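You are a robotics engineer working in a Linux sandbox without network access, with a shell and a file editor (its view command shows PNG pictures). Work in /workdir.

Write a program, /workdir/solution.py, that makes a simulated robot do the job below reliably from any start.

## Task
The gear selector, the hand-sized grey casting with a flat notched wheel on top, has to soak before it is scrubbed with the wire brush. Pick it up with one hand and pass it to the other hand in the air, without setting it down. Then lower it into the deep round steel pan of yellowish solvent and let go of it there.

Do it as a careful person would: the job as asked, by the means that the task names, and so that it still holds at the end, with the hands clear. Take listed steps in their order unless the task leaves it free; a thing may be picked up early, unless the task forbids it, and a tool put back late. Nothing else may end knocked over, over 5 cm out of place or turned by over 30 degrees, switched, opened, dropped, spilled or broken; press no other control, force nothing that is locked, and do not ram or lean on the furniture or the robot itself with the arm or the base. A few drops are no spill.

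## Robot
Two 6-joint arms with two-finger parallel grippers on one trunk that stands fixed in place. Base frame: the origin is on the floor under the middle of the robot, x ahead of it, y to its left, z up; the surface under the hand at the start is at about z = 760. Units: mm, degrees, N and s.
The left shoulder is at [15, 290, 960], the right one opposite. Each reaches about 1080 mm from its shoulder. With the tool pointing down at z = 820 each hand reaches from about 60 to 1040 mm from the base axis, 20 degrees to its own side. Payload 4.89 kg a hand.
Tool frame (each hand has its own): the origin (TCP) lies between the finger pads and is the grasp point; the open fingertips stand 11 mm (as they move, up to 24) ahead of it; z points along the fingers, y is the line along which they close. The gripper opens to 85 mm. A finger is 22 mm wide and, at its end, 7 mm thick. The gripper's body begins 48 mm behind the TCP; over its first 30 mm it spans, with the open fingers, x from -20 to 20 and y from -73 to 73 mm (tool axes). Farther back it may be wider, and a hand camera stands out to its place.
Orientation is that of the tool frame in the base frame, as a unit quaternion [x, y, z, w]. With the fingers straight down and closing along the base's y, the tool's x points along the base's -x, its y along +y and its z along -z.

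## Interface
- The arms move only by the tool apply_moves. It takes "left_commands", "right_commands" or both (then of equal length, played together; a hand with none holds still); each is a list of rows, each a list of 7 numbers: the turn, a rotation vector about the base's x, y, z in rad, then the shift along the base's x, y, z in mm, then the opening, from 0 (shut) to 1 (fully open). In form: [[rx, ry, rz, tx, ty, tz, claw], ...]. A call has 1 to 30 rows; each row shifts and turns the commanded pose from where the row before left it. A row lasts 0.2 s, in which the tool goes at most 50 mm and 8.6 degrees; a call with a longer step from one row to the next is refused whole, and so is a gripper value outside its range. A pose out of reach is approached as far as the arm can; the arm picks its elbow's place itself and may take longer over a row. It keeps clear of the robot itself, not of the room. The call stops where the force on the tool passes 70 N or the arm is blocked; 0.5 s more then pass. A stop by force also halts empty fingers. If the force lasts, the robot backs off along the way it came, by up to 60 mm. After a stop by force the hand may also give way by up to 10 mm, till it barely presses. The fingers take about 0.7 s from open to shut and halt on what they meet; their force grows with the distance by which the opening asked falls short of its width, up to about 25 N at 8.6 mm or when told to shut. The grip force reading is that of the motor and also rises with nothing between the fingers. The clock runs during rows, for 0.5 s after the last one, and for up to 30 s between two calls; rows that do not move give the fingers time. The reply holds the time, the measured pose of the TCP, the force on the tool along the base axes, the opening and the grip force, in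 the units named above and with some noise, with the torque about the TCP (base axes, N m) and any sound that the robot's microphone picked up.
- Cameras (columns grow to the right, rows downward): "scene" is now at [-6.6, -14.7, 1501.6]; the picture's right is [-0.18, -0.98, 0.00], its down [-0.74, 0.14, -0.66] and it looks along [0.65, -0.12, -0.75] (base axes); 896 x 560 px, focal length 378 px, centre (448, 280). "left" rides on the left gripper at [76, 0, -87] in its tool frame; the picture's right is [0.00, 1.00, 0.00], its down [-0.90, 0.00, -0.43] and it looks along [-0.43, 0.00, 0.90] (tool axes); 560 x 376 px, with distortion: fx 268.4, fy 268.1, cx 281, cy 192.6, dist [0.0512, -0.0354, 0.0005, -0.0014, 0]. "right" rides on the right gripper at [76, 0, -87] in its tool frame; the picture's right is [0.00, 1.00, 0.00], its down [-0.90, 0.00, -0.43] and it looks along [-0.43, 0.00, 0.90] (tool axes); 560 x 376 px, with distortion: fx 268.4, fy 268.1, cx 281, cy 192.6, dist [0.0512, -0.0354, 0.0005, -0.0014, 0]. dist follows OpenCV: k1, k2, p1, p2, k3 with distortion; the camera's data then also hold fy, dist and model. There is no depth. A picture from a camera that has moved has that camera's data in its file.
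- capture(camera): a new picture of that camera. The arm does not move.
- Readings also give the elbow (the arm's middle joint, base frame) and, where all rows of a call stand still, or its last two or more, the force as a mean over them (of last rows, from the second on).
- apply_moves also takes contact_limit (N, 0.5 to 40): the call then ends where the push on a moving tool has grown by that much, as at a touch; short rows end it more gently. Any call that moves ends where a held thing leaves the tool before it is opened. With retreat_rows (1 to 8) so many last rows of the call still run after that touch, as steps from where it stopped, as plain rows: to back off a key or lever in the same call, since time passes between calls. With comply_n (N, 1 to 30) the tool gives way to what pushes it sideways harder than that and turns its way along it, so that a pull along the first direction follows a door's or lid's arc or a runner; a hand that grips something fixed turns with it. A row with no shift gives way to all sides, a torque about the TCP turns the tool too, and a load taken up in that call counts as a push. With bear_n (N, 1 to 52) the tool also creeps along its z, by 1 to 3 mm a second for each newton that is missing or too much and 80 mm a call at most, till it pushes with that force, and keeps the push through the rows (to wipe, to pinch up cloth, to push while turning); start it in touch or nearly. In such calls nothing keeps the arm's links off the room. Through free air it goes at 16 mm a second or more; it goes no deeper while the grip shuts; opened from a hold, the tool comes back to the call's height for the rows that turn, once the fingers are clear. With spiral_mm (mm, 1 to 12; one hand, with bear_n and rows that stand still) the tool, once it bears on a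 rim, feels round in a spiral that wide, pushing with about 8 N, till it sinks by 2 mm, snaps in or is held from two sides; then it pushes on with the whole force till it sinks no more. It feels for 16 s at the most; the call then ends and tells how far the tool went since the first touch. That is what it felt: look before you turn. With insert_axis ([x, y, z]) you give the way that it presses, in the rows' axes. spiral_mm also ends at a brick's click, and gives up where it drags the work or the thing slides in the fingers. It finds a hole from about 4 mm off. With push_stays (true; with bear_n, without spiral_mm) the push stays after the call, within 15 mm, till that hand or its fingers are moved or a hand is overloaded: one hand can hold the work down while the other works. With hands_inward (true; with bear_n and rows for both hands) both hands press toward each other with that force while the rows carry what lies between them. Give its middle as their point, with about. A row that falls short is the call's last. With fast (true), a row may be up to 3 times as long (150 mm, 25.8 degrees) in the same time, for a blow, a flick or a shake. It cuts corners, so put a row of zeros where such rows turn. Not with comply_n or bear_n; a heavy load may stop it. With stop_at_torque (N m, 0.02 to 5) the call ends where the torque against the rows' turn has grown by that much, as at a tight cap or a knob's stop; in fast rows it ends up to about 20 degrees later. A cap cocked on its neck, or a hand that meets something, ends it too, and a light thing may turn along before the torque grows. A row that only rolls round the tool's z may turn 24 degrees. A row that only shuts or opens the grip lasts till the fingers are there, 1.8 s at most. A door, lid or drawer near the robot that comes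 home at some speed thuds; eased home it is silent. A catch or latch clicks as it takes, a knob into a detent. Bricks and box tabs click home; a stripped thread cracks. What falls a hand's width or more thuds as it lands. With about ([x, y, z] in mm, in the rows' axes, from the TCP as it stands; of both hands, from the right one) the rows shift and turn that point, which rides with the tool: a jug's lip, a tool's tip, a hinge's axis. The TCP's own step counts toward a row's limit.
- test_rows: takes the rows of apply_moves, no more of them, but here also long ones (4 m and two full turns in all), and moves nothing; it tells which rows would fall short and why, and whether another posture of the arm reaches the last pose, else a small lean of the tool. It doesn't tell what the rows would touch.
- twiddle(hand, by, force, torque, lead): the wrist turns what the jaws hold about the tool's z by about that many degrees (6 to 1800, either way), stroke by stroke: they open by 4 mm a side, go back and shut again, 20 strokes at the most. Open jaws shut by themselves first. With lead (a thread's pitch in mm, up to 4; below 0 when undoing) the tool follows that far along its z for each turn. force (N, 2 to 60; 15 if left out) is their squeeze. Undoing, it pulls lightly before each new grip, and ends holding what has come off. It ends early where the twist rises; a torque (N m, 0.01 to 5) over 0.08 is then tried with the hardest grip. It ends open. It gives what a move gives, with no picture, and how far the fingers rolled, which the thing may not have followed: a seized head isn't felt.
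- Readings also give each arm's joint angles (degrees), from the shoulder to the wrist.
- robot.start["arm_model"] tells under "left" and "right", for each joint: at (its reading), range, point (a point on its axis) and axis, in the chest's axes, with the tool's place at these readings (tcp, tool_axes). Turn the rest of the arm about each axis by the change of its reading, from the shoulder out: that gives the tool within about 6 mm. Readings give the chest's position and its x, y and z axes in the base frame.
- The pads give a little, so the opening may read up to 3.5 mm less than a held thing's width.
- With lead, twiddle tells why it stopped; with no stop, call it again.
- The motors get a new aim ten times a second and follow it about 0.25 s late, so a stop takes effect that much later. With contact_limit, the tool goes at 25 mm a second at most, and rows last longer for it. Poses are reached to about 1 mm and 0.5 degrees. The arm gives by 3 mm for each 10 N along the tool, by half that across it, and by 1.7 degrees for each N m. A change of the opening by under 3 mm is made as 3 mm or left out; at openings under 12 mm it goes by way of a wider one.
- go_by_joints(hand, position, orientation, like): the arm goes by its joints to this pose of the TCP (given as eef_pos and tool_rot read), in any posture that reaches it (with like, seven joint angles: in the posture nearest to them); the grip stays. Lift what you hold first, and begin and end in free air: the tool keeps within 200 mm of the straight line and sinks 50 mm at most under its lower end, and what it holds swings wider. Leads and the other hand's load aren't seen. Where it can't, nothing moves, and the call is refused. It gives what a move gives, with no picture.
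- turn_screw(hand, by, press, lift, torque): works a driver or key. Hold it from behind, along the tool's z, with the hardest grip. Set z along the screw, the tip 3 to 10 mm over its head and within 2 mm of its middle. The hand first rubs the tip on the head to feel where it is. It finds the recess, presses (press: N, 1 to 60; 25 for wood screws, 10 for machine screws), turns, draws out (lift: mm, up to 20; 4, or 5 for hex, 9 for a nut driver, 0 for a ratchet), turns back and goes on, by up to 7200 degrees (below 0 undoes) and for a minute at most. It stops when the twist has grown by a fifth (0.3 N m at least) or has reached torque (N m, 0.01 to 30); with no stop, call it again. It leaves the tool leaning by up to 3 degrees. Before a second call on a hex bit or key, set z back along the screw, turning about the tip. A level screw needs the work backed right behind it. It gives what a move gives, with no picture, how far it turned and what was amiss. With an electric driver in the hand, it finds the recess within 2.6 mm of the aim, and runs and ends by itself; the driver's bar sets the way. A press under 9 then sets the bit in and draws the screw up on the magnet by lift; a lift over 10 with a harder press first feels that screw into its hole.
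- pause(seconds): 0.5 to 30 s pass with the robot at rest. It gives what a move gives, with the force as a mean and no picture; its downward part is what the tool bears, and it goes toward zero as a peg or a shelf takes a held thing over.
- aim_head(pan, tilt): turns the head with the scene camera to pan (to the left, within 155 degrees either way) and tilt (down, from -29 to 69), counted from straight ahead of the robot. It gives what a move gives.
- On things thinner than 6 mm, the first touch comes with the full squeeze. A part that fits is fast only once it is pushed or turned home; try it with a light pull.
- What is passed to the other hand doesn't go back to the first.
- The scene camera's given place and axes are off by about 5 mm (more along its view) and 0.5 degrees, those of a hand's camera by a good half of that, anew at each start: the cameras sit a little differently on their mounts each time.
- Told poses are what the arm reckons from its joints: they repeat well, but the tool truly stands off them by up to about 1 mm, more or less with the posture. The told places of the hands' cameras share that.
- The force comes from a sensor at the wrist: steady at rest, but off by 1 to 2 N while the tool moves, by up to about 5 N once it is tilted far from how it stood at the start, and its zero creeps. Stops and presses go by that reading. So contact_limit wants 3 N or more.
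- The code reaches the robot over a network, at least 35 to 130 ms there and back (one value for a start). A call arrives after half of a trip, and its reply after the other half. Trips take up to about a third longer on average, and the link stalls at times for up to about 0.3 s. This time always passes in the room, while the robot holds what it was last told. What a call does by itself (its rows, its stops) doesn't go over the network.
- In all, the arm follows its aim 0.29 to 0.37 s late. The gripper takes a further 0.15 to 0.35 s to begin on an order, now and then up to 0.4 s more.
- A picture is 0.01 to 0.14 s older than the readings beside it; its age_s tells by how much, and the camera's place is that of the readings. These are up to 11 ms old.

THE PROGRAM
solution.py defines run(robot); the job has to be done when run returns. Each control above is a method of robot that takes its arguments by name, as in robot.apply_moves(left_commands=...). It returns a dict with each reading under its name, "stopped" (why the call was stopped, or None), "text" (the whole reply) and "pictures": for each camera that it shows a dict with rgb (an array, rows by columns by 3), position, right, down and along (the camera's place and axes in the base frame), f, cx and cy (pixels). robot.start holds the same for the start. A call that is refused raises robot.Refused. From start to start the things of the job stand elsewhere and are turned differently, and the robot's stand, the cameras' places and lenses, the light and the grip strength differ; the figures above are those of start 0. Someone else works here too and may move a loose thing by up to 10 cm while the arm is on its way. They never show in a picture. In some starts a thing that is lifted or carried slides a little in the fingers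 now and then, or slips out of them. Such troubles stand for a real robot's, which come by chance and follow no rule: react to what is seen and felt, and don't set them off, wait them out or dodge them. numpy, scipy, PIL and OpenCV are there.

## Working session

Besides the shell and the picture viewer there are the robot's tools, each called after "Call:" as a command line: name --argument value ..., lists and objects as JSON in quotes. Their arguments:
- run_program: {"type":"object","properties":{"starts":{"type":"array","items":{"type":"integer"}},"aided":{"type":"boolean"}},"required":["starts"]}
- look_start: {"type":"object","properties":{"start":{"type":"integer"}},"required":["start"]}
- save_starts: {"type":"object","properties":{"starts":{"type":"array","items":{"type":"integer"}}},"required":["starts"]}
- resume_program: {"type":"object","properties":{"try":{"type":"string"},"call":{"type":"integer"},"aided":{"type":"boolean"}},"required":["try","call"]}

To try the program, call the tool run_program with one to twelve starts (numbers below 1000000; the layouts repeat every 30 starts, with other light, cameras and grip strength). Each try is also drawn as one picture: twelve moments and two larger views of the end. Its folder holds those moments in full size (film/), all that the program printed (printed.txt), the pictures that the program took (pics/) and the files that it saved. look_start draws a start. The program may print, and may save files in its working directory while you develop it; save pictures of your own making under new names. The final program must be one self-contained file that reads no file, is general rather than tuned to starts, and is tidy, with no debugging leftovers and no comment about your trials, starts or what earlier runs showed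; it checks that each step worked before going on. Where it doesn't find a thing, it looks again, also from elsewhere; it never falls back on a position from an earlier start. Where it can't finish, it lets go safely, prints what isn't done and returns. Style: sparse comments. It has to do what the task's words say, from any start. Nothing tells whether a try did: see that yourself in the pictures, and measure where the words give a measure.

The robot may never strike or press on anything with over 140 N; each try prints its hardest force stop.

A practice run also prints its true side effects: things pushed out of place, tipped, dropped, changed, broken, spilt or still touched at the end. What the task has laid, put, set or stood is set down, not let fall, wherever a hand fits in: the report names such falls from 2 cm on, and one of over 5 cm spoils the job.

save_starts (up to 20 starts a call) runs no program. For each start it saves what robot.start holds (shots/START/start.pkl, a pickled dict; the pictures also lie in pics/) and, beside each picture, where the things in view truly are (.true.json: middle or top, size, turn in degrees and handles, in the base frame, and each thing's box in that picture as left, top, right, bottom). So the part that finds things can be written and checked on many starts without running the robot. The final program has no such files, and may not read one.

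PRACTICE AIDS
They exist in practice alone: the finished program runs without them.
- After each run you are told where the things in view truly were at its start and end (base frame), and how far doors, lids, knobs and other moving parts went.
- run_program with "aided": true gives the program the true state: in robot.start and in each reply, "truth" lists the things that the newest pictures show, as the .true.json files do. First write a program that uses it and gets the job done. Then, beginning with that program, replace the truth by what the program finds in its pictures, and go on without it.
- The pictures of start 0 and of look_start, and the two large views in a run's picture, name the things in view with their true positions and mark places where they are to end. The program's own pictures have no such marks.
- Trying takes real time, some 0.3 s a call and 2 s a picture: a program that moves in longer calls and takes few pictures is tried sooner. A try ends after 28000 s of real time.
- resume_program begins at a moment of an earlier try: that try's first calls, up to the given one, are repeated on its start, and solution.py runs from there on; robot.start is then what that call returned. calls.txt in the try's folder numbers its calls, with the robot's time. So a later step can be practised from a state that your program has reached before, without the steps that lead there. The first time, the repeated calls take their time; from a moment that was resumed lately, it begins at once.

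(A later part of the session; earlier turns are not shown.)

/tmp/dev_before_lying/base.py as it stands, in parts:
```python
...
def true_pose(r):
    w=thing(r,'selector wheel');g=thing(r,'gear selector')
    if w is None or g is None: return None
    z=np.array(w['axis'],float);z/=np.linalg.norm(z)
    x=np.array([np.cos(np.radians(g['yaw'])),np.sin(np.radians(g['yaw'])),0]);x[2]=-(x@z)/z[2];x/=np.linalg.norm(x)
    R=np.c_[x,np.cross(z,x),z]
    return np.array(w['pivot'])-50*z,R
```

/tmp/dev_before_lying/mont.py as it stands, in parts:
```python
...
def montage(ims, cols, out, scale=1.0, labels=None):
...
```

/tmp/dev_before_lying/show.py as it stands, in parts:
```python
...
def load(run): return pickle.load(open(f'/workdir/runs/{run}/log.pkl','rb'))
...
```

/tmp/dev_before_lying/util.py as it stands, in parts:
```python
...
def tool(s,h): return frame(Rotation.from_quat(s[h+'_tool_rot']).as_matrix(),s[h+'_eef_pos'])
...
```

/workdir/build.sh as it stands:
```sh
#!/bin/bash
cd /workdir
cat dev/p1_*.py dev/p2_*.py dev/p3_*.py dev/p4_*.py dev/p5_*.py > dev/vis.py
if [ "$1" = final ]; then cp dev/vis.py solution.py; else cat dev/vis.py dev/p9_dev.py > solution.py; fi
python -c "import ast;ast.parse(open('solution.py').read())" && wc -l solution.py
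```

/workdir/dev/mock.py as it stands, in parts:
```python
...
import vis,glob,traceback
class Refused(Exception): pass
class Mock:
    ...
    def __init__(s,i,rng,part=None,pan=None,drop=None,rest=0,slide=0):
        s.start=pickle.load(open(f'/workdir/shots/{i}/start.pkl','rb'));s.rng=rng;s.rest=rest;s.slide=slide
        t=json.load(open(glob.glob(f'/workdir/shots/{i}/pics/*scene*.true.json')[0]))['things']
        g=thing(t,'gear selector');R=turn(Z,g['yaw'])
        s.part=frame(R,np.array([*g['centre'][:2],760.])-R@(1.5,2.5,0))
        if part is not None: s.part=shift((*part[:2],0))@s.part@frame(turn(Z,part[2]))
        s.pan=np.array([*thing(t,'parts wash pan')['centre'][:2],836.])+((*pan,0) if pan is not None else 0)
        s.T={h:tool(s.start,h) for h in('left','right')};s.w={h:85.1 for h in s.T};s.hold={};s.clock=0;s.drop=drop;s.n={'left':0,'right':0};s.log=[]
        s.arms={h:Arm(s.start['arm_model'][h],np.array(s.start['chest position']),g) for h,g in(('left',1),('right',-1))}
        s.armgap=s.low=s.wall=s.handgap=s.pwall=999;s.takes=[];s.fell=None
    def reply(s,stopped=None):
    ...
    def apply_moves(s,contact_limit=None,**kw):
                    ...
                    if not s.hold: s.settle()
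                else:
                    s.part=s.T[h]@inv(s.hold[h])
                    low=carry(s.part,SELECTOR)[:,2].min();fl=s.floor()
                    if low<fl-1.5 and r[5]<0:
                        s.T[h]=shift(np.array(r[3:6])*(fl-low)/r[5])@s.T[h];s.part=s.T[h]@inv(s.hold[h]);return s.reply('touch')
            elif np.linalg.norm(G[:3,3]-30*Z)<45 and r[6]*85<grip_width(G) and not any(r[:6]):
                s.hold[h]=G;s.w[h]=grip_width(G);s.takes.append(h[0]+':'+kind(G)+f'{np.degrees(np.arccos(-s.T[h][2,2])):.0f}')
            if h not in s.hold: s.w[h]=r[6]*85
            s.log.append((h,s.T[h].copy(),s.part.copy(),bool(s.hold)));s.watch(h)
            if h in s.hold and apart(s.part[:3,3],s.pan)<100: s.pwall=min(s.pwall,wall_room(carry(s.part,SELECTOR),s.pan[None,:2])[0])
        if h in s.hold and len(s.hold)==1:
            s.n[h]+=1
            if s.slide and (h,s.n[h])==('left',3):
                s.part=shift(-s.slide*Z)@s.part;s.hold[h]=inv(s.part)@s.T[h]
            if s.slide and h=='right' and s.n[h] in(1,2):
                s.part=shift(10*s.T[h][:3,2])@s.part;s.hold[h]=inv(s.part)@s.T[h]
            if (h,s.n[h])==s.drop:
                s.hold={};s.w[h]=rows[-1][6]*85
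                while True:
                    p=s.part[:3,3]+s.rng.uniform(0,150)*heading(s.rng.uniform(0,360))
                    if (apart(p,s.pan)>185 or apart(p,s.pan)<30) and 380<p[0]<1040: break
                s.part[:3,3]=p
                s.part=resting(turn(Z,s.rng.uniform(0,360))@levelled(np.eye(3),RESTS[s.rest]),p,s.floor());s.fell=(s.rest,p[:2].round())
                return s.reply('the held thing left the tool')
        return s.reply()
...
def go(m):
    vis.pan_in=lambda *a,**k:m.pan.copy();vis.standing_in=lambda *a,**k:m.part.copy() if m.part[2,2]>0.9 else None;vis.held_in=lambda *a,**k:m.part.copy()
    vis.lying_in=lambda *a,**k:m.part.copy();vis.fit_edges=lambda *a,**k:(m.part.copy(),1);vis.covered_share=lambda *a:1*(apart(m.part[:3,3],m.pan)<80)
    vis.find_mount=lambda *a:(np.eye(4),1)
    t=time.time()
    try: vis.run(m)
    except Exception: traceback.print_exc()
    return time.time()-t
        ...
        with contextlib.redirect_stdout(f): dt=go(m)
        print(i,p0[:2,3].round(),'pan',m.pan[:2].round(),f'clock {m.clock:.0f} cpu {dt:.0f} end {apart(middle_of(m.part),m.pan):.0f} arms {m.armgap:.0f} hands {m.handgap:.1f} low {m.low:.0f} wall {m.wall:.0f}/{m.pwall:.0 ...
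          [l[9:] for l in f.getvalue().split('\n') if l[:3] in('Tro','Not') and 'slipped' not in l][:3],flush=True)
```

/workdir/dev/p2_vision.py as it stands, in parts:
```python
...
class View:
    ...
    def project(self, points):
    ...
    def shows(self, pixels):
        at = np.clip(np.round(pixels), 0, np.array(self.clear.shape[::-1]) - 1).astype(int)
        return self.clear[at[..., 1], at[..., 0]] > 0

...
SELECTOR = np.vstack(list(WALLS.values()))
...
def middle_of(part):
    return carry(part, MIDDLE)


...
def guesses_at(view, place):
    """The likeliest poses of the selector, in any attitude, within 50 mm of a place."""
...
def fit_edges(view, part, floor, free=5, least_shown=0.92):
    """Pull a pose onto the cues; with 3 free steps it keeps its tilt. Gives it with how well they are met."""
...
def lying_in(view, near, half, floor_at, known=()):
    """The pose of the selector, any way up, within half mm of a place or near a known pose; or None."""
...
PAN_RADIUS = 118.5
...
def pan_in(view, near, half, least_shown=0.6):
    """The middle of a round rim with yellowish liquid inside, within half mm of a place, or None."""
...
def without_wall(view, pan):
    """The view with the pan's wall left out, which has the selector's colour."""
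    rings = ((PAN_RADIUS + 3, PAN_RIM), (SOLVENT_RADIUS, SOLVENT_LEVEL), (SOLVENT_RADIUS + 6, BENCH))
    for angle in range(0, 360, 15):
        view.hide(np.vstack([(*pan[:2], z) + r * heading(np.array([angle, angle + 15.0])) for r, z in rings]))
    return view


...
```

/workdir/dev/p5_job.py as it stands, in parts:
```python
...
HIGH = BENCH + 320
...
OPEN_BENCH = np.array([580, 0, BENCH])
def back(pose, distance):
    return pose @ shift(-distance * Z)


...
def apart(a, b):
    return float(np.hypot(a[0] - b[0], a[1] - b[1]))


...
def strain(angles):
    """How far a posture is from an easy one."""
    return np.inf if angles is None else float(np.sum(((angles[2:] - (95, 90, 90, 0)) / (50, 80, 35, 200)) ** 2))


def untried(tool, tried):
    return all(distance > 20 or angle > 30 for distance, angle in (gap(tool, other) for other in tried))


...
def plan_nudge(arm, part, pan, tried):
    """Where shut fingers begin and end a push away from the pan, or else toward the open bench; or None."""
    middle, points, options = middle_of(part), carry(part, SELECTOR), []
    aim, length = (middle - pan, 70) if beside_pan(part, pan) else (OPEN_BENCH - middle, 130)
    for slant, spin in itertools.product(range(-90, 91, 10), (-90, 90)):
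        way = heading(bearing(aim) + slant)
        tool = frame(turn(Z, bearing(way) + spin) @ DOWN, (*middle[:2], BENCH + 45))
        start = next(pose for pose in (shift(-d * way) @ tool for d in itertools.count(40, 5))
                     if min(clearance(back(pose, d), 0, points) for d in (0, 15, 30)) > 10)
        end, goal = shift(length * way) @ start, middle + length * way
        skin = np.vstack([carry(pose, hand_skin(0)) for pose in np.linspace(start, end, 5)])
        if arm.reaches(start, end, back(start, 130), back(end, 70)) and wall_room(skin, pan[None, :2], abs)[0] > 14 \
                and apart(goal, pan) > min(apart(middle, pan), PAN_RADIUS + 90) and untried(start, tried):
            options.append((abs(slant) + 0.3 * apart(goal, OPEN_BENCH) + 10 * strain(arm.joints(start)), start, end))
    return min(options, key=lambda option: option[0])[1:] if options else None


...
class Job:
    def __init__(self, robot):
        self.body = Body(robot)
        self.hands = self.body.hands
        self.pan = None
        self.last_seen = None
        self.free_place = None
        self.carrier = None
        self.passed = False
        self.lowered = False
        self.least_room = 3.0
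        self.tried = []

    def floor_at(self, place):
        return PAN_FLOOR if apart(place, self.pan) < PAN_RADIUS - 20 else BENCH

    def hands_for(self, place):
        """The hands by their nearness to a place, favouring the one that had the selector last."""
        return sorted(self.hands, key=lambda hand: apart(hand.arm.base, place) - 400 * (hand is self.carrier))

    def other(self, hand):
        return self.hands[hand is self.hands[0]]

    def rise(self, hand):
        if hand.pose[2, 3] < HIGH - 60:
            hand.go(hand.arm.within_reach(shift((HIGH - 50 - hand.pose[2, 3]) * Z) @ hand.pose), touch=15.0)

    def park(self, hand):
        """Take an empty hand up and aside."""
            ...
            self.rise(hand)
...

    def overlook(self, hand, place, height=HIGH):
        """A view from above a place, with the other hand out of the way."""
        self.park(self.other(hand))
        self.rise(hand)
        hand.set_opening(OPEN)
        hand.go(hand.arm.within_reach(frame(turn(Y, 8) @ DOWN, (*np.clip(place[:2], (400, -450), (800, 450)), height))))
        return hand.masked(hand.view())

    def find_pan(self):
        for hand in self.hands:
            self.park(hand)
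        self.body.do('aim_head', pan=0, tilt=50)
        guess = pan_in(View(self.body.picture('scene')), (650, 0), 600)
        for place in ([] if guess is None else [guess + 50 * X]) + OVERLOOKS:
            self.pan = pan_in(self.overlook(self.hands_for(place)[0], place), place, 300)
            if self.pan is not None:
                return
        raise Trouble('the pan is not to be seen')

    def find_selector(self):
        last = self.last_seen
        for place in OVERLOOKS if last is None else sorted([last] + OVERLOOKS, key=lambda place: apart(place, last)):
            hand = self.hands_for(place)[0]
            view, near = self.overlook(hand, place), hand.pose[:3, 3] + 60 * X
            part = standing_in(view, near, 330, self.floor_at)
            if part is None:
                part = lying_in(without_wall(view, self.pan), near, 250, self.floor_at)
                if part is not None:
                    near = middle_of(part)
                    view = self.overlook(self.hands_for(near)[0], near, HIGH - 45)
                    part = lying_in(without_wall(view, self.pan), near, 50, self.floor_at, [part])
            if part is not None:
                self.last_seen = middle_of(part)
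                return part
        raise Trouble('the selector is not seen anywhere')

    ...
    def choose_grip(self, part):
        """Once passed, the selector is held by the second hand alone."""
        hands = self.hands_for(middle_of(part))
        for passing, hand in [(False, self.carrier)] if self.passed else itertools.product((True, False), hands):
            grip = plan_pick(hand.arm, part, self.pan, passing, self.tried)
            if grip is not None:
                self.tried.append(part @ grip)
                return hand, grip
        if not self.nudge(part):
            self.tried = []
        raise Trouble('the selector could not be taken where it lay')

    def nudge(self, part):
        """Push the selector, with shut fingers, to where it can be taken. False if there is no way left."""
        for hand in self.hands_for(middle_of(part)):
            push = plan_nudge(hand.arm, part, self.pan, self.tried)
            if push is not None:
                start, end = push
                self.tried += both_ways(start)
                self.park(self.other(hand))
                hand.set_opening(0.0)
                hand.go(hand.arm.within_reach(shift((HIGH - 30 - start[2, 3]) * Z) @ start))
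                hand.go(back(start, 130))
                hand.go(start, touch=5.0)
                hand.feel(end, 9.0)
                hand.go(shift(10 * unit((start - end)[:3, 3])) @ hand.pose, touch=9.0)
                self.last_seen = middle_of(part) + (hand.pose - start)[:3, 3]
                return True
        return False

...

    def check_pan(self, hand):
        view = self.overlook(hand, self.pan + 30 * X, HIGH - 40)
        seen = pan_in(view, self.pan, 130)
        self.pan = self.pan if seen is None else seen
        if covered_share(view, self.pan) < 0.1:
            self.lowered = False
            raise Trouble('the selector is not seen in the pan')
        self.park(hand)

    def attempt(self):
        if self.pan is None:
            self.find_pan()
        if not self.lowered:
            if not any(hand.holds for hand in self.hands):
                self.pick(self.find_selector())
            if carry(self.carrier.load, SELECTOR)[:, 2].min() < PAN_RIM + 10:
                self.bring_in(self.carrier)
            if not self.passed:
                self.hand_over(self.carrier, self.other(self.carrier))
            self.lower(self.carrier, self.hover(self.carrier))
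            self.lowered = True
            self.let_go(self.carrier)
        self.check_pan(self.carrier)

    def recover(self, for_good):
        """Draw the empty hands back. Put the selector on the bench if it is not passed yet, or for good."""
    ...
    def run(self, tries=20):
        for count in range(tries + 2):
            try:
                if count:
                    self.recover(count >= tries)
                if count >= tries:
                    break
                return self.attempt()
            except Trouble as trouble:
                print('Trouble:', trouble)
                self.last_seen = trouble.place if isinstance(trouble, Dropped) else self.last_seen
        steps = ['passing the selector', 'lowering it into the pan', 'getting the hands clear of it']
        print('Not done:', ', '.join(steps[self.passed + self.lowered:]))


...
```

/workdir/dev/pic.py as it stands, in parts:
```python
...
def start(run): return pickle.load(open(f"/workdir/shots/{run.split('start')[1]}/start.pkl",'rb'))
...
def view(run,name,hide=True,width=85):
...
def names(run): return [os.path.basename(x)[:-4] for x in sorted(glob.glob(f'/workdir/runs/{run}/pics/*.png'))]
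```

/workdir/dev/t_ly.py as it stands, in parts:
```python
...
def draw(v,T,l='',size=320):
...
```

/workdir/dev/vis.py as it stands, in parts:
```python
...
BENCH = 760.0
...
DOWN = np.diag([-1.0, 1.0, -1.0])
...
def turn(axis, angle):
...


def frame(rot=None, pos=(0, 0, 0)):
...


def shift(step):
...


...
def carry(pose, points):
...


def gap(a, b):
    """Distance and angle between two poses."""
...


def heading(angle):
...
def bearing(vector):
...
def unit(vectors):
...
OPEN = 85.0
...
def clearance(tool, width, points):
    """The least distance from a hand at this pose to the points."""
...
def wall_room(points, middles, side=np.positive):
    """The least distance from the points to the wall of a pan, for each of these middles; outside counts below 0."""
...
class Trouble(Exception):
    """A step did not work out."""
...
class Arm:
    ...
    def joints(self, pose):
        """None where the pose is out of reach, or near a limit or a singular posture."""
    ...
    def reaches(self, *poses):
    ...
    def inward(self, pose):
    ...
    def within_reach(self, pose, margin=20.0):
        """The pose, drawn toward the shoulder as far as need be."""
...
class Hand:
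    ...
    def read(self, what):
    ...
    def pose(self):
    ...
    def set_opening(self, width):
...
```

```bash
cd /workdir && cat > /tmp/v4.py <<'E'
import sys;sys.path.insert(0,'/workdir/dev')
from t_ly import *
import pic
run='028_start107083';mid=np.array([855,273,795.]);ims=[]
ns=pic.names(run);print(ns[:32])
for n in ns[11:30]:
    v,T=pic.view(run,n);px=v.project(mid);ok=v.shows(px)
    s=''
    if 0<px[0]<560 and 0<px[1]<376:
        fits=[fit_edges(v,g,BENCH) for g in guesses_at(v,mid)];F,m=max(fits,key=lambda f:f[1]);s=f'{m:.2f} {F[2,:3].round(2)} {middle_of(F).round()}';ims.append(draw(v,F,f'{n} {m:.2f}',330))
    print(n,T[:3,3].round(),px.round(),ok,s)
montage(ims,4,'/workdir/view/a.png')
E
python /tmp/v4.py
```

```text
['000_left', '000_right', '000_scene', '005_scene', '007_right', '012_left', '017_left', '019_left', '024_left', '036_left', '044_left', '057_right', '060_right', '063_right', '065_right', '068_right', '071_right', '074_right', '077_right', '081_left', '084_left', '087_left', '090_right', '093_right', '096_right', '099_right', '102_right', '105_right', '108_right', '110_right', '113_right', '115_right']
057_right [ 581.   99. 1079.] [382. 313.] False 0.49 [ 0.1  -0.99  0.13] [843. 218. 796.]
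060_right [ 612.  143. 1080.] [356. 297.] True 1.08 [ 0.03 -0.99  0.1 ] [856. 274. 797.]
063_right [ 651.  133. 1035.] [373. 296.] False 0.67 [ 0.03 -0.99  0.14] [857. 273. 796.]
065_right [ 460.  149. 1080.] [350. 368.] True 0.64 [ 0.04 -0.99  0.12] [858. 273. 796.]
068_right [ 674.   65. 1080.] [407. 265.] False 0.65 [-0.08 -0.11 -0.99] [832. 249. 798.]
071_right [ 620. -150. 1080.] [532. 295.] True 0.55 [ 0.56 -0.48 -0.68] [774. 214. 821.]
074_right [ 460. -151. 1080.] [509. 369.] False 0.20 [-0.01 -0.    1.  ] [762. 255. 788.]
077_right [ 780. -151. 1081.] [561. 205.] False 
081_left [ 620.  449. 1080.] [176. 292.] False 0.65 [-0.48 -0.43 -0.76] [895. 333. 828.]
084_left [ 460.  450. 1080.] [185. 365.] False 0.59 [ 0.03 -0.99  0.1 ] [851. 273. 797.]
087_left [ 780.  449. 1080.] [164. 204.] True 1.63 [ 0.03 -1.    0.07] [854. 276. 797.]
090_right [ 646.  132. 1035.] [374. 298.] False 0.66 [ 0.04 -0.99  0.11] [857. 274. 796.]
093_right [ 621. -451. 1079.] [680. 288.] False 
096_right [ 460. -450. 1080.] [638. 352.] False 
099_right [ 780. -450. 1080.] [723. 205.] False 
102_right [ 580.  100. 1080.] [380. 315.] False 0.55 [-0.02 -0.09 -1.  ] [820. 254. 794.]
105_right [ 613.  142. 1080.] [357. 297.] True 1.07 [ 0.01 -0.99  0.14] [856. 273. 796.]
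108_right [ 651.  133. 1036.] [375. 296.] False 0.63 [ 0.04 -0.99  0.14] [857. 273. 796.]
110_right [ 460.  150. 1079.] [346. 367.] True 0.71 [ 0.03 -0.99  0.12] [857. 273. 796.]
```

View /workdir/view/a.png

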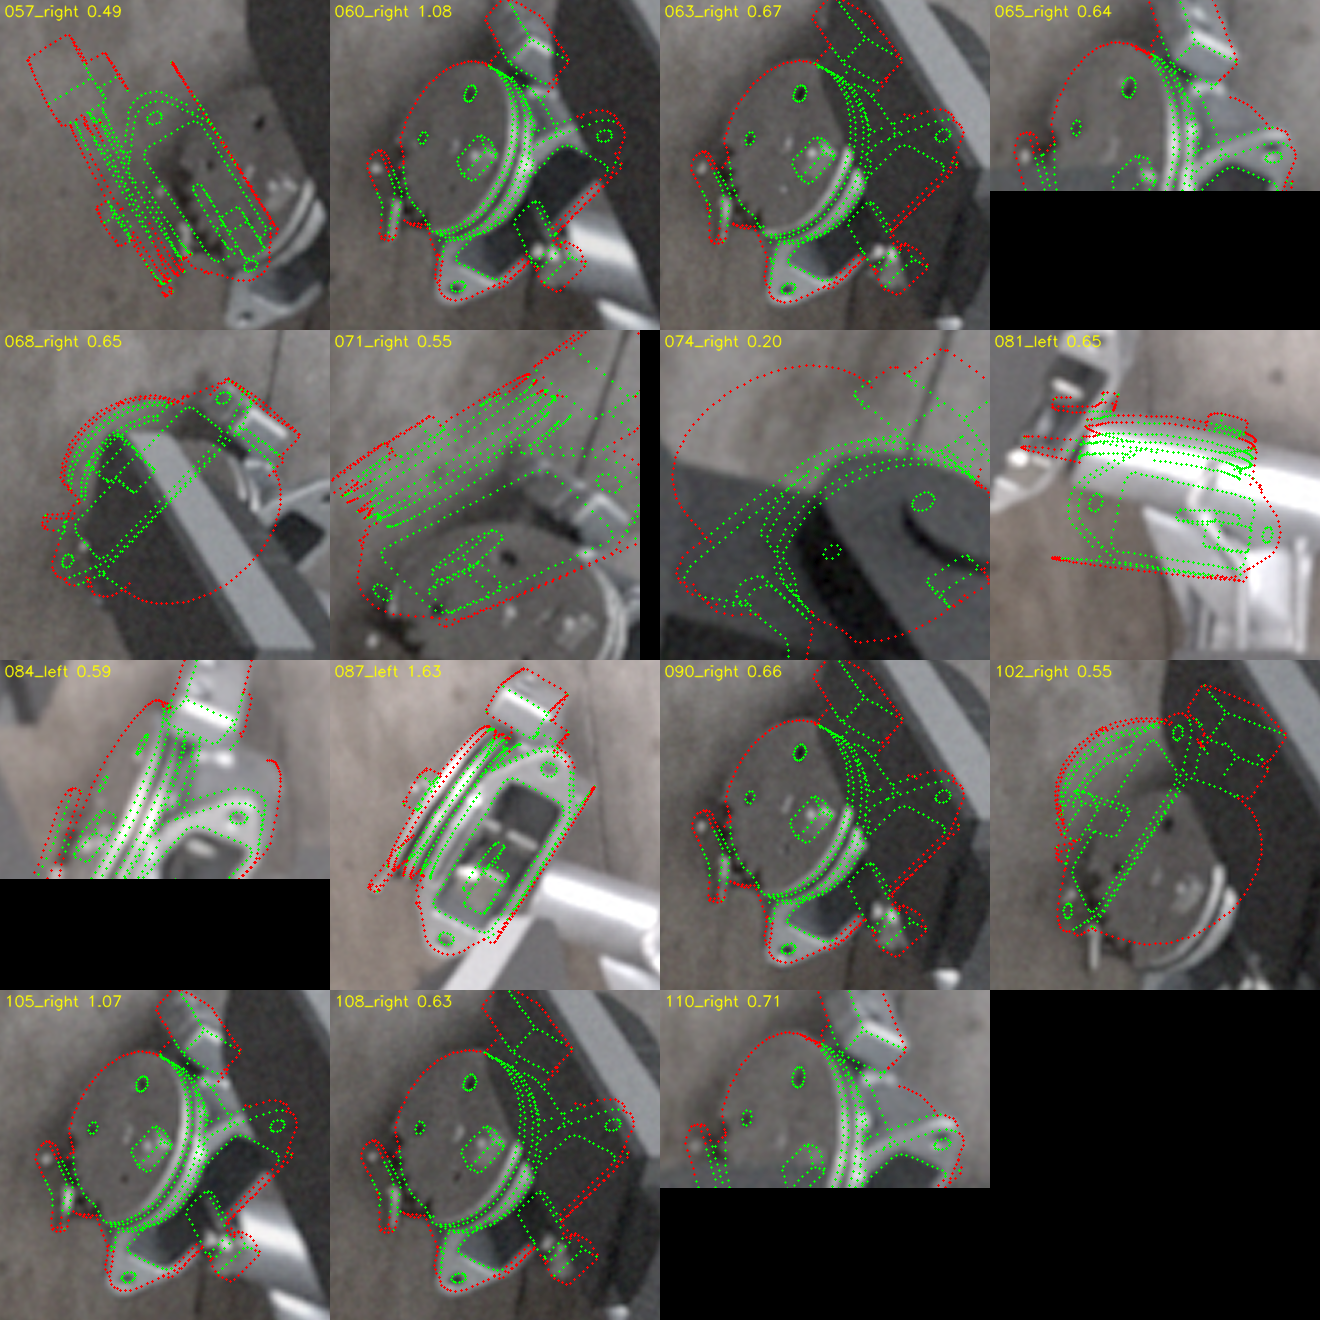

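```bash
cd /workdir && cat > /tmp/s1.py <<'E'
import sys;sys.path.insert(0,'/workdir/dev')
from show import *
import glob
for f in sorted(glob.glob('/workdir/runs/*/log.pkl')):
    run=f.split('/')[-2]
    if run[:3]<'015':continue
    L=load(run);st={}
    for k,l in enumerate(L):
        r=l.get('reply') or {};st.update({q:v for q,v in r.items() if q!='pictures'})
        if 'left the tool' in (r.get('stopped') or ''):
            h='left' if '(left' in r['stopped'] else 'right';T=tool(st,h);end=None
            for m in L[k+1:k+14]:
                try:P=true_pose(m['reply'].get('truth'))
                except Exception: P=None
                if P is not None: end=P;break
            if h=='right' or T[2,3]>850: print(run,k,h,l['where'][-60:].split('/go')[0],T[:3,3].round(),'z',T[:3,2].round(2),None if end is None else ((middle_of(end)-T[:3,3]).round(),end[2,:3].round(2)))
E
python /tmp/s1.py; rm -rf /tmp/keep; du -sh runs/028_start107083
```

```text
015_start22 19 left attempt:1074/pick:981 [1038.  199.  857.] z [ 0.32 -0.56 -0.76] (array([ 12.,  -9., -70.]), array([-0.,  0.,  1.]))
015_start22 36 left attempt:1074/pick:981 [1029.  195.  894.] z [ 0.34 -0.55 -0.76] (array([  23.,  -45., -106.]), array([-0.,  0.,  1.]))
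016_start11 88 right recover:1098 [569.  85. 924.] z [ 0.23 -0.69 -0.69] (array([ -73., -153., -126.]), array([-0.03, -0.1 , -1.  ]))
016_start19 35 right attempt:1090/hover:1048 [559.  -0. 932.] z [ 0.67 -0.39 -0.63] (array([ 124.,  -38., -136.]), array([-0.01, -0.99,  0.11]))
016_start19 52 right attempt:1087/pick:991/bring_in:999 [681. -24. 910.] z [ 0.   -0.2  -0.98] (array([  -5.,    4., -113.]), array([-0.06, -0.99,  0.11]))
016_start20 37 right attempt:1090/hover:1048 [558.  30. 931.] z [ 0.56 -0.51 -0.65] (array([  84.,   46., -134.]), array([ 0.1 , -0.99,  0.11]))
017_start0 19 left attempt:1103/pick:1003/bring_in:1011 [756. 138. 884.] z [ 0.17 -0.02 -0.99] (array([ 46.,  55., -97.]), array([-0.,  0.,  1.]))
017_start0 36 left empt:1105/hand_over:1033/present:1027 [677. 157. 910.] z [ 0.06 -0.15 -0.99] (array([  -4.,    6., -122.]), array([-0.,  0.,  1.]))
017_start1 21 left empt:1105/hand_over:1033/present:1027 [575. 187. 913.] z [-0.38  0.37 -0.85] (array([ 233.,   28., -118.]), array([-0.02, -0.1 , -1.  ]))
017_start1 38 left attempt:1103/pick:1003/bring_in:1011 [770. 198. 888.] z [-0.05  0.12 -0.99] (array([ -0., -49., -93.]), array([-0.02, -0.1 , -0.99]))
017_start1 56 left empt:1105/hand_over:1033/present:1027 [666. 157. 924.] z [-0.  0. -1.] (array([  61.,   59., -129.]), array([-0.02, -0.1 , -0.99]))
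017_start1 87 right attempt:1106/hover:1060 [606. -22. 949.] z [ 0.29  0.09 -0.95] (array([   6., -224., -155.]), array([-0.02, -0.1 , -0.99]))
017_start11 20 left empt:1105/hand_over:1033/present:1027 [659. 200. 909.] z [-0.04 -0.19 -0.98] (array([-100.,  -28., -115.]), array([-0.03, -0.1 , -0.99]))
017_start19 19 left attempt:1103/pick:1003/bring_in:1011 [794.  76. 857.] z [-0.15  0.08 -0.99] (array([-10., -41., -70.]), array([-0., -0.,  1.]))
017_start22 20 left empt:1105/hand_over:1033/present:1027 [582. 240. 915.] z [-0.57 -0.31 -0.76] (array([ -23.,  -35., -128.]), array([-0.,  0.,  1.]))
021_start20 19 right attempt:1149/pick:1049/bring_in:1056 [718. 156. 914.] z [ 0.57  0.02 -0.82] (array([  38.,  -31., -117.]), array([-0.03, -0.99,  0.11]))
028_start107083 36 right attempt:1266/hover:1218 [577.  98. 930.] z [ 0.78 -0.06 -0.63] None
028_start140118 19 left attempt:1263/bring_in:1169 [911.  99. 869.] z [ 0.18 -0.29 -0.94] None
028_start151129 35 right attempt:1266/hover:1218 [562. -56. 940.] z [ 0.44 -0.63 -0.64] None
276M	runs/028_start107083
```

View /workdir/runs/028_start151129/film.png

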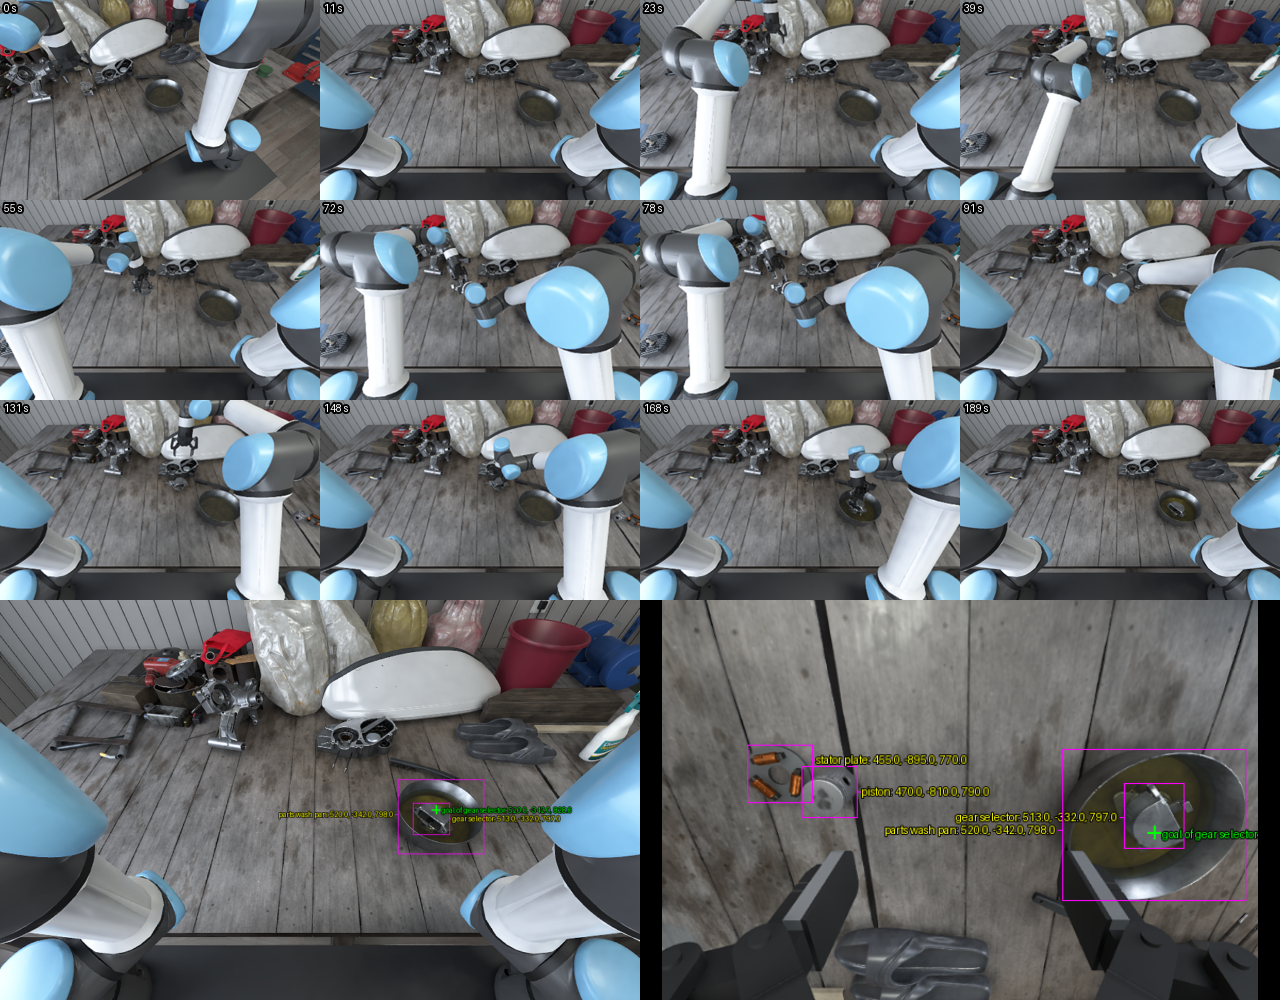

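```bash
cd /workdir && cat > dev/ed.py <<'E'
def edit(f,pairs):
    p=open(f).read()
    for a,b in pairs:
        assert p.count(a)==1,(p.count(a),a)
        p=p.replace(a,b)
    open(f,'w').write(p)
E
python - <<'E'
import sys;sys.path.insert(0,'/workdir/dev')
from ed import edit
edit('dev/p5_job.py',[
('''    def overlook(self, hand, place, height=HIGH):
        """A view from above a place, with the other hand out of the way."""
        self.park(self.other(hand))
        self.rise(hand)
        hand.set_opening(OPEN)
        hand.go(hand.arm.within_reach(frame(turn(Y, 8) @ DOWN, (*np.clip(place[:2], (400, -450), (800, 450)), height))))
''','''    def overlook(self, place, height=HIGH):
        """A view from above a place, by a hand that gets there, with the other one out of the way."""
        above = frame(turn(Y, 8) @ DOWN, (*np.clip(place[:2], (400, -450), (800, 450)), height))
        hand = min(self.hands_for(place), key=lambda hand: gap(hand.arm.within_reach(above), above)[0] // 60)
        self.park(self.other(hand))
        self.rise(hand)
        hand.set_opening(OPEN)
        hand.go(hand.arm.within_reach(above))
'''),
("pan_in(self.overlook(self.hands_for(place)[0], place), place, 300)","pan_in(self.overlook(place), place, 300)"),
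("        raise Trouble('the pan is not to be seen')","        self.vain_searches += 1\n        raise Trouble('the pan is not to be seen')"),
("        raise Trouble('the selector is not seen anywhere')","        self.vain_searches += 1\n        raise Trouble('the selector is not seen anywhere')"),
('''            hand = self.hands_for(place)[0]
            view, near = self.overlook(hand, place), hand.pose[:3, 3] + 60 * X
''','''            view = self.overlook(np.add(place, 75 * self.vain_searches))
            near = view.pose[:3, 3] + 125 * X
'''),
('''                    near = middle_of(part)
                    view = self.overlook(self.hands_for(near)[0], near, HIGH - 45)
                    part = lying_in(without_wall(view, self.pan), near, 50, self.floor_at, [part])
''','''                    view = self.overlook(middle_of(part), HIGH - 45)
                    part = lying_in(without_wall(view, self.pan), middle_of(part), 50, self.floor_at, [part])
'''),
("        self.tried = []\n\n    def floor_at","        self.tried = []\n        self.vain_searches = 0\n\n    def floor_at"),
('''    def check_pan(self, hand):
        view = self.overlook(hand, self.pan + 30 * X, HIGH - 40)
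''','''    def check_pan(self):
        self.rise(self.carrier)
        view = self.overlook(self.pan + 30 * X, HIGH - 40)
'''),
('''seen in the pan')
        self.park(hand)
''','''seen in the pan')
        for hand in self.hands:
            self.park(hand)
'''),
("self.check_pan(self.carrier)","self.check_pan()"),
('''            try:
                if count:
                    self.recover(count >= tries)
                if count >= tries:
''','''            giving_up = count >= tries or self.vain_searches > 1
            try:
                if count:
                    self.recover(giving_up)
                if giving_up:
'''),
('''    for slant, spin in itertools.product(range(-90, 91, 10), (-90, 90)):
        way = heading(bearing(aim) + slant)
        tool = frame(turn(Z, bearing(way) + spin) @ DOWN, (*middle[:2], BENCH + 45))
''','''    for slant, spin, lean in itertools.product(range(-90, 91, 10), (-90, 90), (0, 15, 30)):
        way = heading(bearing(aim) + slant)
        rot = turn(np.cross(Z, arm.inward(part)), lean) @ turn(Z, bearing(way) + spin) @ DOWN
        tool = frame(rot, (*middle[:2], BENCH + 45))
'''),
('''        if arm.reaches(start, end, back(start, 130), back(end, 70)) and wall_room(skin, pan[None, :2], abs)[0] > 14 \\
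                and apart(goal, pan) > min(apart(middle, pan), PAN_RADIUS + 90) and untried(start, tried):
            options.append((abs(slant) + 0.3 * apart(goal, OPEN_BENCH) + 10 * strain(arm.joints(start)), start, end))
''','''        if arm.reaches(start, end, back(start, 130), back(end, 70)) and wall_room(skin, pan[None, :2], abs)[0] > 14 \\
                and apart(goal, pan) > min(apart(middle, pan), PAN_RADIUS + 90) and untried(start, tried):
            cost = abs(slant) + lean + 0.3 * apart(goal, OPEN_BENCH) + 10 * strain(arm.joints(start))
            options.append((cost, start, end))
'''),
('''                hand.go(hand.arm.within_reach(shift((HIGH - 30 - start[2, 3]) * Z) @ start))
                hand.go(back(start, 130))
''','''                hand.go(hand.arm.within_reach(shift((HIGH - 30 - start[2, 3]) * Z) @ start))
                hand.go(back(start, 130), touch=7.0)
'''),
])
edit('dev/p5_job.py',[("        self.rise(self.carrier)\n","")])
edit('dev/mock.py',[
("            if h not in s.hold: s.w[h]=r[6]*85\n","""            if h not in s.hold: s.w[h]=r[6]*85
            if s.w[h]<5 and s.T[h][2,3]<900 and np.hypot(r[3],r[4])>3*abs(r[5]):
                while min(clearance(shift(-t*np.array(r[3:6]))@s.T[h],0,carry(s.part,SELECTOR)) for t in(0,.3,.6))<0 and s.pushed<2000: s.part=shift(2*unit(np.array([r[3],r[4],0])))@s.part;s.pushed+=2
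"""),
("s.takes=[];","s.takes=[];s.pushed=0;"),
("p=s.part[:3,3]+s.rng.uniform(0,150)*heading","p=s.part[:3,3]+s.rng.uniform(*RANGE)*heading"),
("and 380<p[0]<1040","and 300<p[0]<950"),
("class Refused","RANGE=(150,380) if len(sys.argv)>1 and 'F' in sys.argv[1] else (0,150)\nclass Refused"),
("' '.join(m.takes),","' '.join(m.takes),m.pushed or '',"),
("][:3],flush=True)","][:3],'FAILED' if 'Not done' in f.getvalue() else '',flush=True)"),
])
E
./build.sh; (OMP_NUM_THREADS=1 timeout 560 python dev/mock.py rLF 1 > /tmp/o0 & OMP_NUM_THREADS=1 timeout 560 python dev/mock.py rLF 2 > /tmp/o1; wait); cat /tmp/o0 /tmp/o1 | sed 's/the selector could not be taken where it lay/N/g'
```

```text
1332 solution.py
0 [821. 151.] pan [ 567. -186.] clock 171 cpu 3 end 41 arms 241 hands 7.5 low 32 wall 18/21 (3, array([503., 241.])) l:rim10 r:flat53 r:flat27  [] 
1 [1028.  117.] pan [ 521. -379.] clock 179 cpu 21 end 13 arms 161 hands 6.5 low 33 wall 46/34 (1, array([443., 191.])) l:rim35 r:flat52 r:foot24  [] 
2 [977.  55.] pan [ 485. -116.] clock 181 cpu 3 end 41 arms 207 hands 13.1 low 30 wall 7/9 (2, array([ 651., -250.])) l:rim20 r:flat52 r:flat15  [] 
3 [777. 279.] pan [ 568. -214.] clock 178 cpu 3 end 41 arms 194 hands 7.5 low 30 wall 7/9 (2, array([653., 145.])) l:rim10 r:flat52 r:flat15  [] 
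4 [820. 144.] pan [ 521. -129.] clock 181 cpu 3 end 18 arms 225 hands 7.5 low 22 wall 25/19 (3, array([606., 278.])) l:rim10 r:flat52 r:foot48  [] 
5 [808.  79.] pan [539. -69.] clock 285 cpu 34 end 13 arms 260 hands 7.5 low 16 wall 44/31 (1, array([867., 270.])) l:rim10 r:flat52 r:foot27 214 ['N', 'N'] 
6 [817.  94.] pan [501.  12.] clock 226 cpu 15 end 40 arms 217 hands 7.5 low 18 wall 8/10 (2, array([643., 232.])) l:rim10 r:flat52 r:flat11 106 ['N'] 
7 [1023.  195.] pan [567.  90.] clock 164 cpu 3 end 13 arms 202 hands 10.0 low 33 wall 46/34 (1, array([304.,  87.])) l:rim25 r:flat52 r:foot24  [] 
8 [905. 107.] pan [ 453. -131.] clock 173 cpu 3 end 13 arms 225 hands 7.5 low 32 wall 46/34 (1, array([687., 115.])) l:rim10 r:flat52 r:foot24  [] 
9 [740.  97.] pan [480. -30.] clock 166 cpu 3 end 41 arms 194 hands 7.5 low 30 wall 7/9 (2, array([ 477., -365.])) l:rim10 r:flat52 r:flat15  [] 
10 [849. 214.] pan [ 607. -287.] clock 181 cpu 3 end 41 arms 225 hands 7.5 low 30 wall 7/11 (2, array([607., 186.])) l:rim10 r:flat52 r:flat15  [] 
11 [780. 131.] pan [499. -22.] clock 167 cpu 3 end 41 arms 215 hands 7.5 low 30 wall 7/9 (2, array([343.,  82.])) l:rim10 r:flat52 r:flat15  [] 
12 [834.  97.] pan [ 626. -295.] clock 160 cpu 4 end 13 arms 260 hands 7.5 low 32 wall 46/34 (1, array([738., -29.])) l:rim10 r:flat53 r:foot24  [] 
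13 [949. 119.] pan [ 544. -353.] clock 166 cpu 4 end 13 arms 273 hands 9.1 low 28 wall 46/34 (1, array([684.,  45.])) l:rim14 r:flat52 r:foot24  [] 
14 [871.  93.] pan [ 607. -207.] clock 161 cpu 3 end 13 arms 260 hands 7.5 low 32 wall 46/34 (1, array([426.,  16.])) l:rim10 r:flat53 r:foot24  [] 
15 [976.  52.] pan [ 453. -290.] clock 172 cpu 3 end 35 arms 270 hands 9.9 low 30 wall 7/8 (2, array([ 853., -129.])) l:rim20 r:flat52 r:flat15  [] 
16 [876.  88.] pan [ 609. -188.] clock 168 cpu 3 end 13 arms 253 hands 7.8 low 33 wall 46/34 (1, array([ 942., -149.])) l:rim5 r:flat52 r:foot24  [] 
17 [885. 103.] pan [543. -45.] clock 166 cpu 4 end 13 arms 260 hands 7.5 low 32 wall 46/34 (1, array([327.,  47.])) l:rim10 r:flat52 r:foot24  [] 
18 [980. 106.] pan [576. -24.] clock 193 cpu 4 end 35 arms 267 hands 6.1 low 30 wall 7/8 (2, array([512., 330.])) l:rim20 r:flat52 r:flat15  [] 
19 [822.  78.] pan [ 520. -342.] clock 162 cpu 3 end 35 arms 256 hands 7.5 low 30 wall 7/8 (2, array([ 402., -192.])) l:rim10 r:flat52 r:flat15  [] 
20 [874. 192.] pan [ 535. -254.] clock 160 cpu 3 end 13 arms 241 hands 7.5 low 32 wall 46/34 (1, array([554.,  88.])) l:rim10 r:flat53 r:foot24  [] 
21 [927. 117.] pan [576. -13.] clock 157 cpu 3 end 13 arms 239 hands 4.8 low 33 wall 46/34 (1, array([ 675., -215.])) l:rim5 r:flat52 r:foot24  [] 
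22 [1051.  196.] pan [ 600. -221.] clock 176 cpu 4 end 41 arms 214 hands 19.9 low 32 wall 17/19 (4, array([ 693., -412.])) l:rim45 r:flat52 r:flat29  [] 
23 [891. 107.] pan [ 635. -372.] clock 154 cpu 3 end 13 arms 260 hands 7.5 low 32 wall 46/34 (1, array([ 727., -198.])) l:rim10 r:flat53 r:foot24  [] 
24 [833.  89.] pan [ 477. -212.] clock 168 cpu 3 end 41 arms 256 hands 7.5 low 32 wall 17/18 (4, array([ 838., -158.])) l:rim10 r:flat52 r:flat29  [] 
25 [1032.  101.] pan [ 533. -363.] clock 182 cpu 18 end 35 arms 169 hands 6.5 low 30 wall 7/8 (2, array([324.,  91.])) l:rim35 r:flat52 r:flat15  [] 
26 [885. 142.] pan [ 540. -248.] clock 245 cpu 15 end 13 arms 232 hands 7.8 low 16 wall 46/34 (1, array([900.,  66.])) l:rim5 r:flat52 r:foot24 114 ['N'] 
27 [963. 209.] pan [615.  87.] clock 168 cpu 3 end 41 arms 183 hands 4.8 low 30 wall 7/11 (2, array([555., 269.])) l:rim5 r:flat52 r:flat15  [] 
28 [872.  90.] pan [ 536. -251.] clock 164 cpu 3 end 41 arms 132 hands 7.5 low 32 wall 18/18 (3, array([319.,   9.])) l:rim10 r:flat53 r:flat27  [] 
29 [935. 159.] pan [628.  39.] clock 157 cpu 3 end 35 arms 218 hands 4.8 low 30 wall 8/10 (2, array([792., -89.])) l:rim5 r:flat52 r:flat15  [] 
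0 [821. 151.] pan [ 567. -186.] clock 181 cpu 3 end 13 arms 241 hands 7.5 low 32 wall 33/34 (1, array([870.,  18.])) l:rim10 r:flat53 r:foot24  [] 
1 [1028.  117.] pan [ 521. -379.] clock 186 cpu 22 end 13 arms 169 hands 6.5 low 33 wall 44/31 (1, array([678., 136.])) l:rim35 r:flat52 r:foot27  [] 
2 [977.  55.] pan [ 485. -116.] clock 189 cpu 3 end 13 arms 207 hands 13.1 low 32 wall 46/34 (1, array([427., 297.])) l:rim20 r:flat52 r:foot24  [] 
3 [777. 279.] pan [ 568. -214.] clock 178 cpu 3 end 13 arms 194 hands 7.5 low 32 wall 46/34 (1, array([765.,  81.])) l:rim10 r:flat52 r:foot24  [] 
4 [820. 144.] pan [ 521. -129.] clock 170 cpu 3 end 18 arms 225 hands 7.5 low 22 wall 15/19 (3, array([742., -11.])) l:rim10 r:flat52 r:foot48  [] 
5 [808.  79.] pan [539. -69.] clock 167 cpu 3 end 35 arms 260 hands 7.5 low 30 wall 7/8 (2, array([388., 149.])) l:rim10 r:flat52 r:flat15  [] 
6 [817.  94.] pan [501.  12.] clock 187 cpu 3 end 32 arms 217 hands 7.5 low 25 wall 6/7 (2, array([768., 116.])) l:rim10 r:flat52 r:flat29  [] 
7 [1023.  195.] pan [567.  90.] clock 162 cpu 3 end 13 arms 202 hands 10.0 low 33 wall 46/34 (1, array([760., -84.])) l:rim25 r:flat52 r:foot24  [] 
8 [905. 107.] pan [ 453. -131.] clock 173 cpu 3 end 15 arms 209 hands 7.5 low 32 wall 36/34 (5, array([550., 211.])) l:rim10 r:flat52 r:foot43  [] 
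9 [740.  97.] pan [480. -30.] clock 165 cpu 3 end 41 arms 194 hands 7.5 low 32 wall 18/19 (3, array([ 367., -283.])) l:rim10 r:flat52 r:flat27  [] 
10 [849. 214.] pan [ 607. -287.] clock 158 cpu 3 end 13 arms 225 hands 7.5 low 32 wall 46/34 (1, array([326.,  78.])) l:rim10 r:flat52 r:foot24  [] 
11 [780. 131.] pan [499. -22.] clock 182 cpu 3 end 13 arms 218 hands 7.5 low 32 wall 44/31 (1, array([591., 318.])) l:rim10 r:flat52 r:foot27  [] 
12 [834.  97.] pan [ 626. -295.] clock 161 cpu 3 end 13 arms 260 hands 7.5 low 32 wall 46/34 (1, array([385., -77.])) l:rim10 r:flat53 r:foot24  [] 
13 [949. 119.] pan [ 544. -353.] clock 171 cpu 3 end 13 arms 273 hands 9.1 low 28 wall 46/34 (1, array([313.,  76.])) l:rim14 r:flat52 r:foot24  [] 
14 [871.  93.] pan [ 607. -207.] clock 166 cpu 3 end 13 arms 260 hands 7.5 low 32 wall 46/34 (1, array([828.,  16.])) l:rim10 r:flat53 r:foot24  [] 
15 [976.  52.] pan [ 453. -290.] clock 170 cpu 3 end 41 arms 270 hands 9.9 low 32 wall 17/18 (4, array([ 675., -136.])) l:rim20 r:flat52 r:flat29  [] 
16 [876.  88.] pan [ 609. -188.] clock 164 cpu 3 end 15 arms 196 hands 7.8 low 33 wall 36/34 (5, array([414., 200.])) l:rim5 r:flat52 r:foot43  [] 
17 [885. 103.] pan [543. -45.] clock 173 cpu 3 end 41 arms 260 hands 7.5 low 32 wall 18/19 (3, array([ 521., -248.])) l:rim10 r:flat52 r:flat27  [] 
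18 [980. 106.] pan [576. -24.] clock 177 cpu 3 end 41 arms 267 hands 6.1 low 30 wall 7/11 (2, array([ 662., -304.])) l:rim20 r:flat52 r:flat15  [] 
19 [822.  78.] pan [ 520. -342.] clock 164 cpu 3 end 13 arms 256 hands 7.5 low 32 wall 44/31 (1, array([607., 241.])) l:rim10 r:flat52 r:foot27  [] 
20 [874. 192.] pan [ 535. -254.] clock 171 cpu 3 end 41 arms 45 hands 7.5 low 32 wall 17/18 (4, array([380., 241.])) l:rim10 r:flat53 r:flat29  [] 
21 [927. 117.] pan [576. -13.] clock 165 cpu 3 end 41 arms 239 hands 4.8 low 30 wall 7/11 (2, array([ 749., -140.])) l:rim5 r:flat52 r:flat15  [] 
22 [1051.  196.] pan [ 600. -221.] clock 178 cpu 4 end 35 arms 214 hands 19.9 low 30 wall 8/10 (2, array([ 551., -542.])) l:rim45 r:flat52 r:flat15  [] 
23 [891. 107.] pan [ 635. -372.] clock 160 cpu 3 end 41 arms 260 hands 7.5 low 30 wall 7/9 (2, array([ 531., -587.])) l:rim10 r:flat53 r:flat15  [] 
24 [833.  89.] pan [ 477. -212.] clock 168 cpu 3 end 41 arms 256 hands 7.5 low 32 wall 17/18 (4, array([503., 202.])) l:rim10 r:flat52 r:flat29  [] 
25 [1032.  101.] pan [ 533. -363.] clock 186 cpu 19 end 41 arms 169 hands 6.5 low 32 wall 17/18 (4, array([777., -79.])) l:rim35 r:flat52 r:flat29  [] 
26 [885. 142.] pan [ 540. -248.] clock 214 cpu 17 end 22 arms 232 hands 7.8 low 17 wall 23/10 (5, array([ 861., -177.])) l:rim5 r:flat52 r:foot43 118 ['N'] 
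27 [963. 209.] pan [615.  87.] clock 1182 cpu 244 end 41 arms 183 hands 4.8 low 16 wall 7/11 (2, array([738., 313.])) l:rim5 r:flat52 r:flat15 1880 ['N', 'N', 'N'] 
28 [872.  90.] pan [ 536. -251.] clock 164 cpu 3 end 41 arms 260 hands 7.5 low 30 wall 7/9 (2, array([302., -98.])) l:rim10 r:flat53 r:flat15  [] 
29 [935. 159.] pan [628.  39.] clock 160 cpu 3 end 41 arms 218 hands 4.8 low 30 wall 7/11 (2, array([ 469., -118.])) l:rim5 r:flat52 r:flat15  [] 
```

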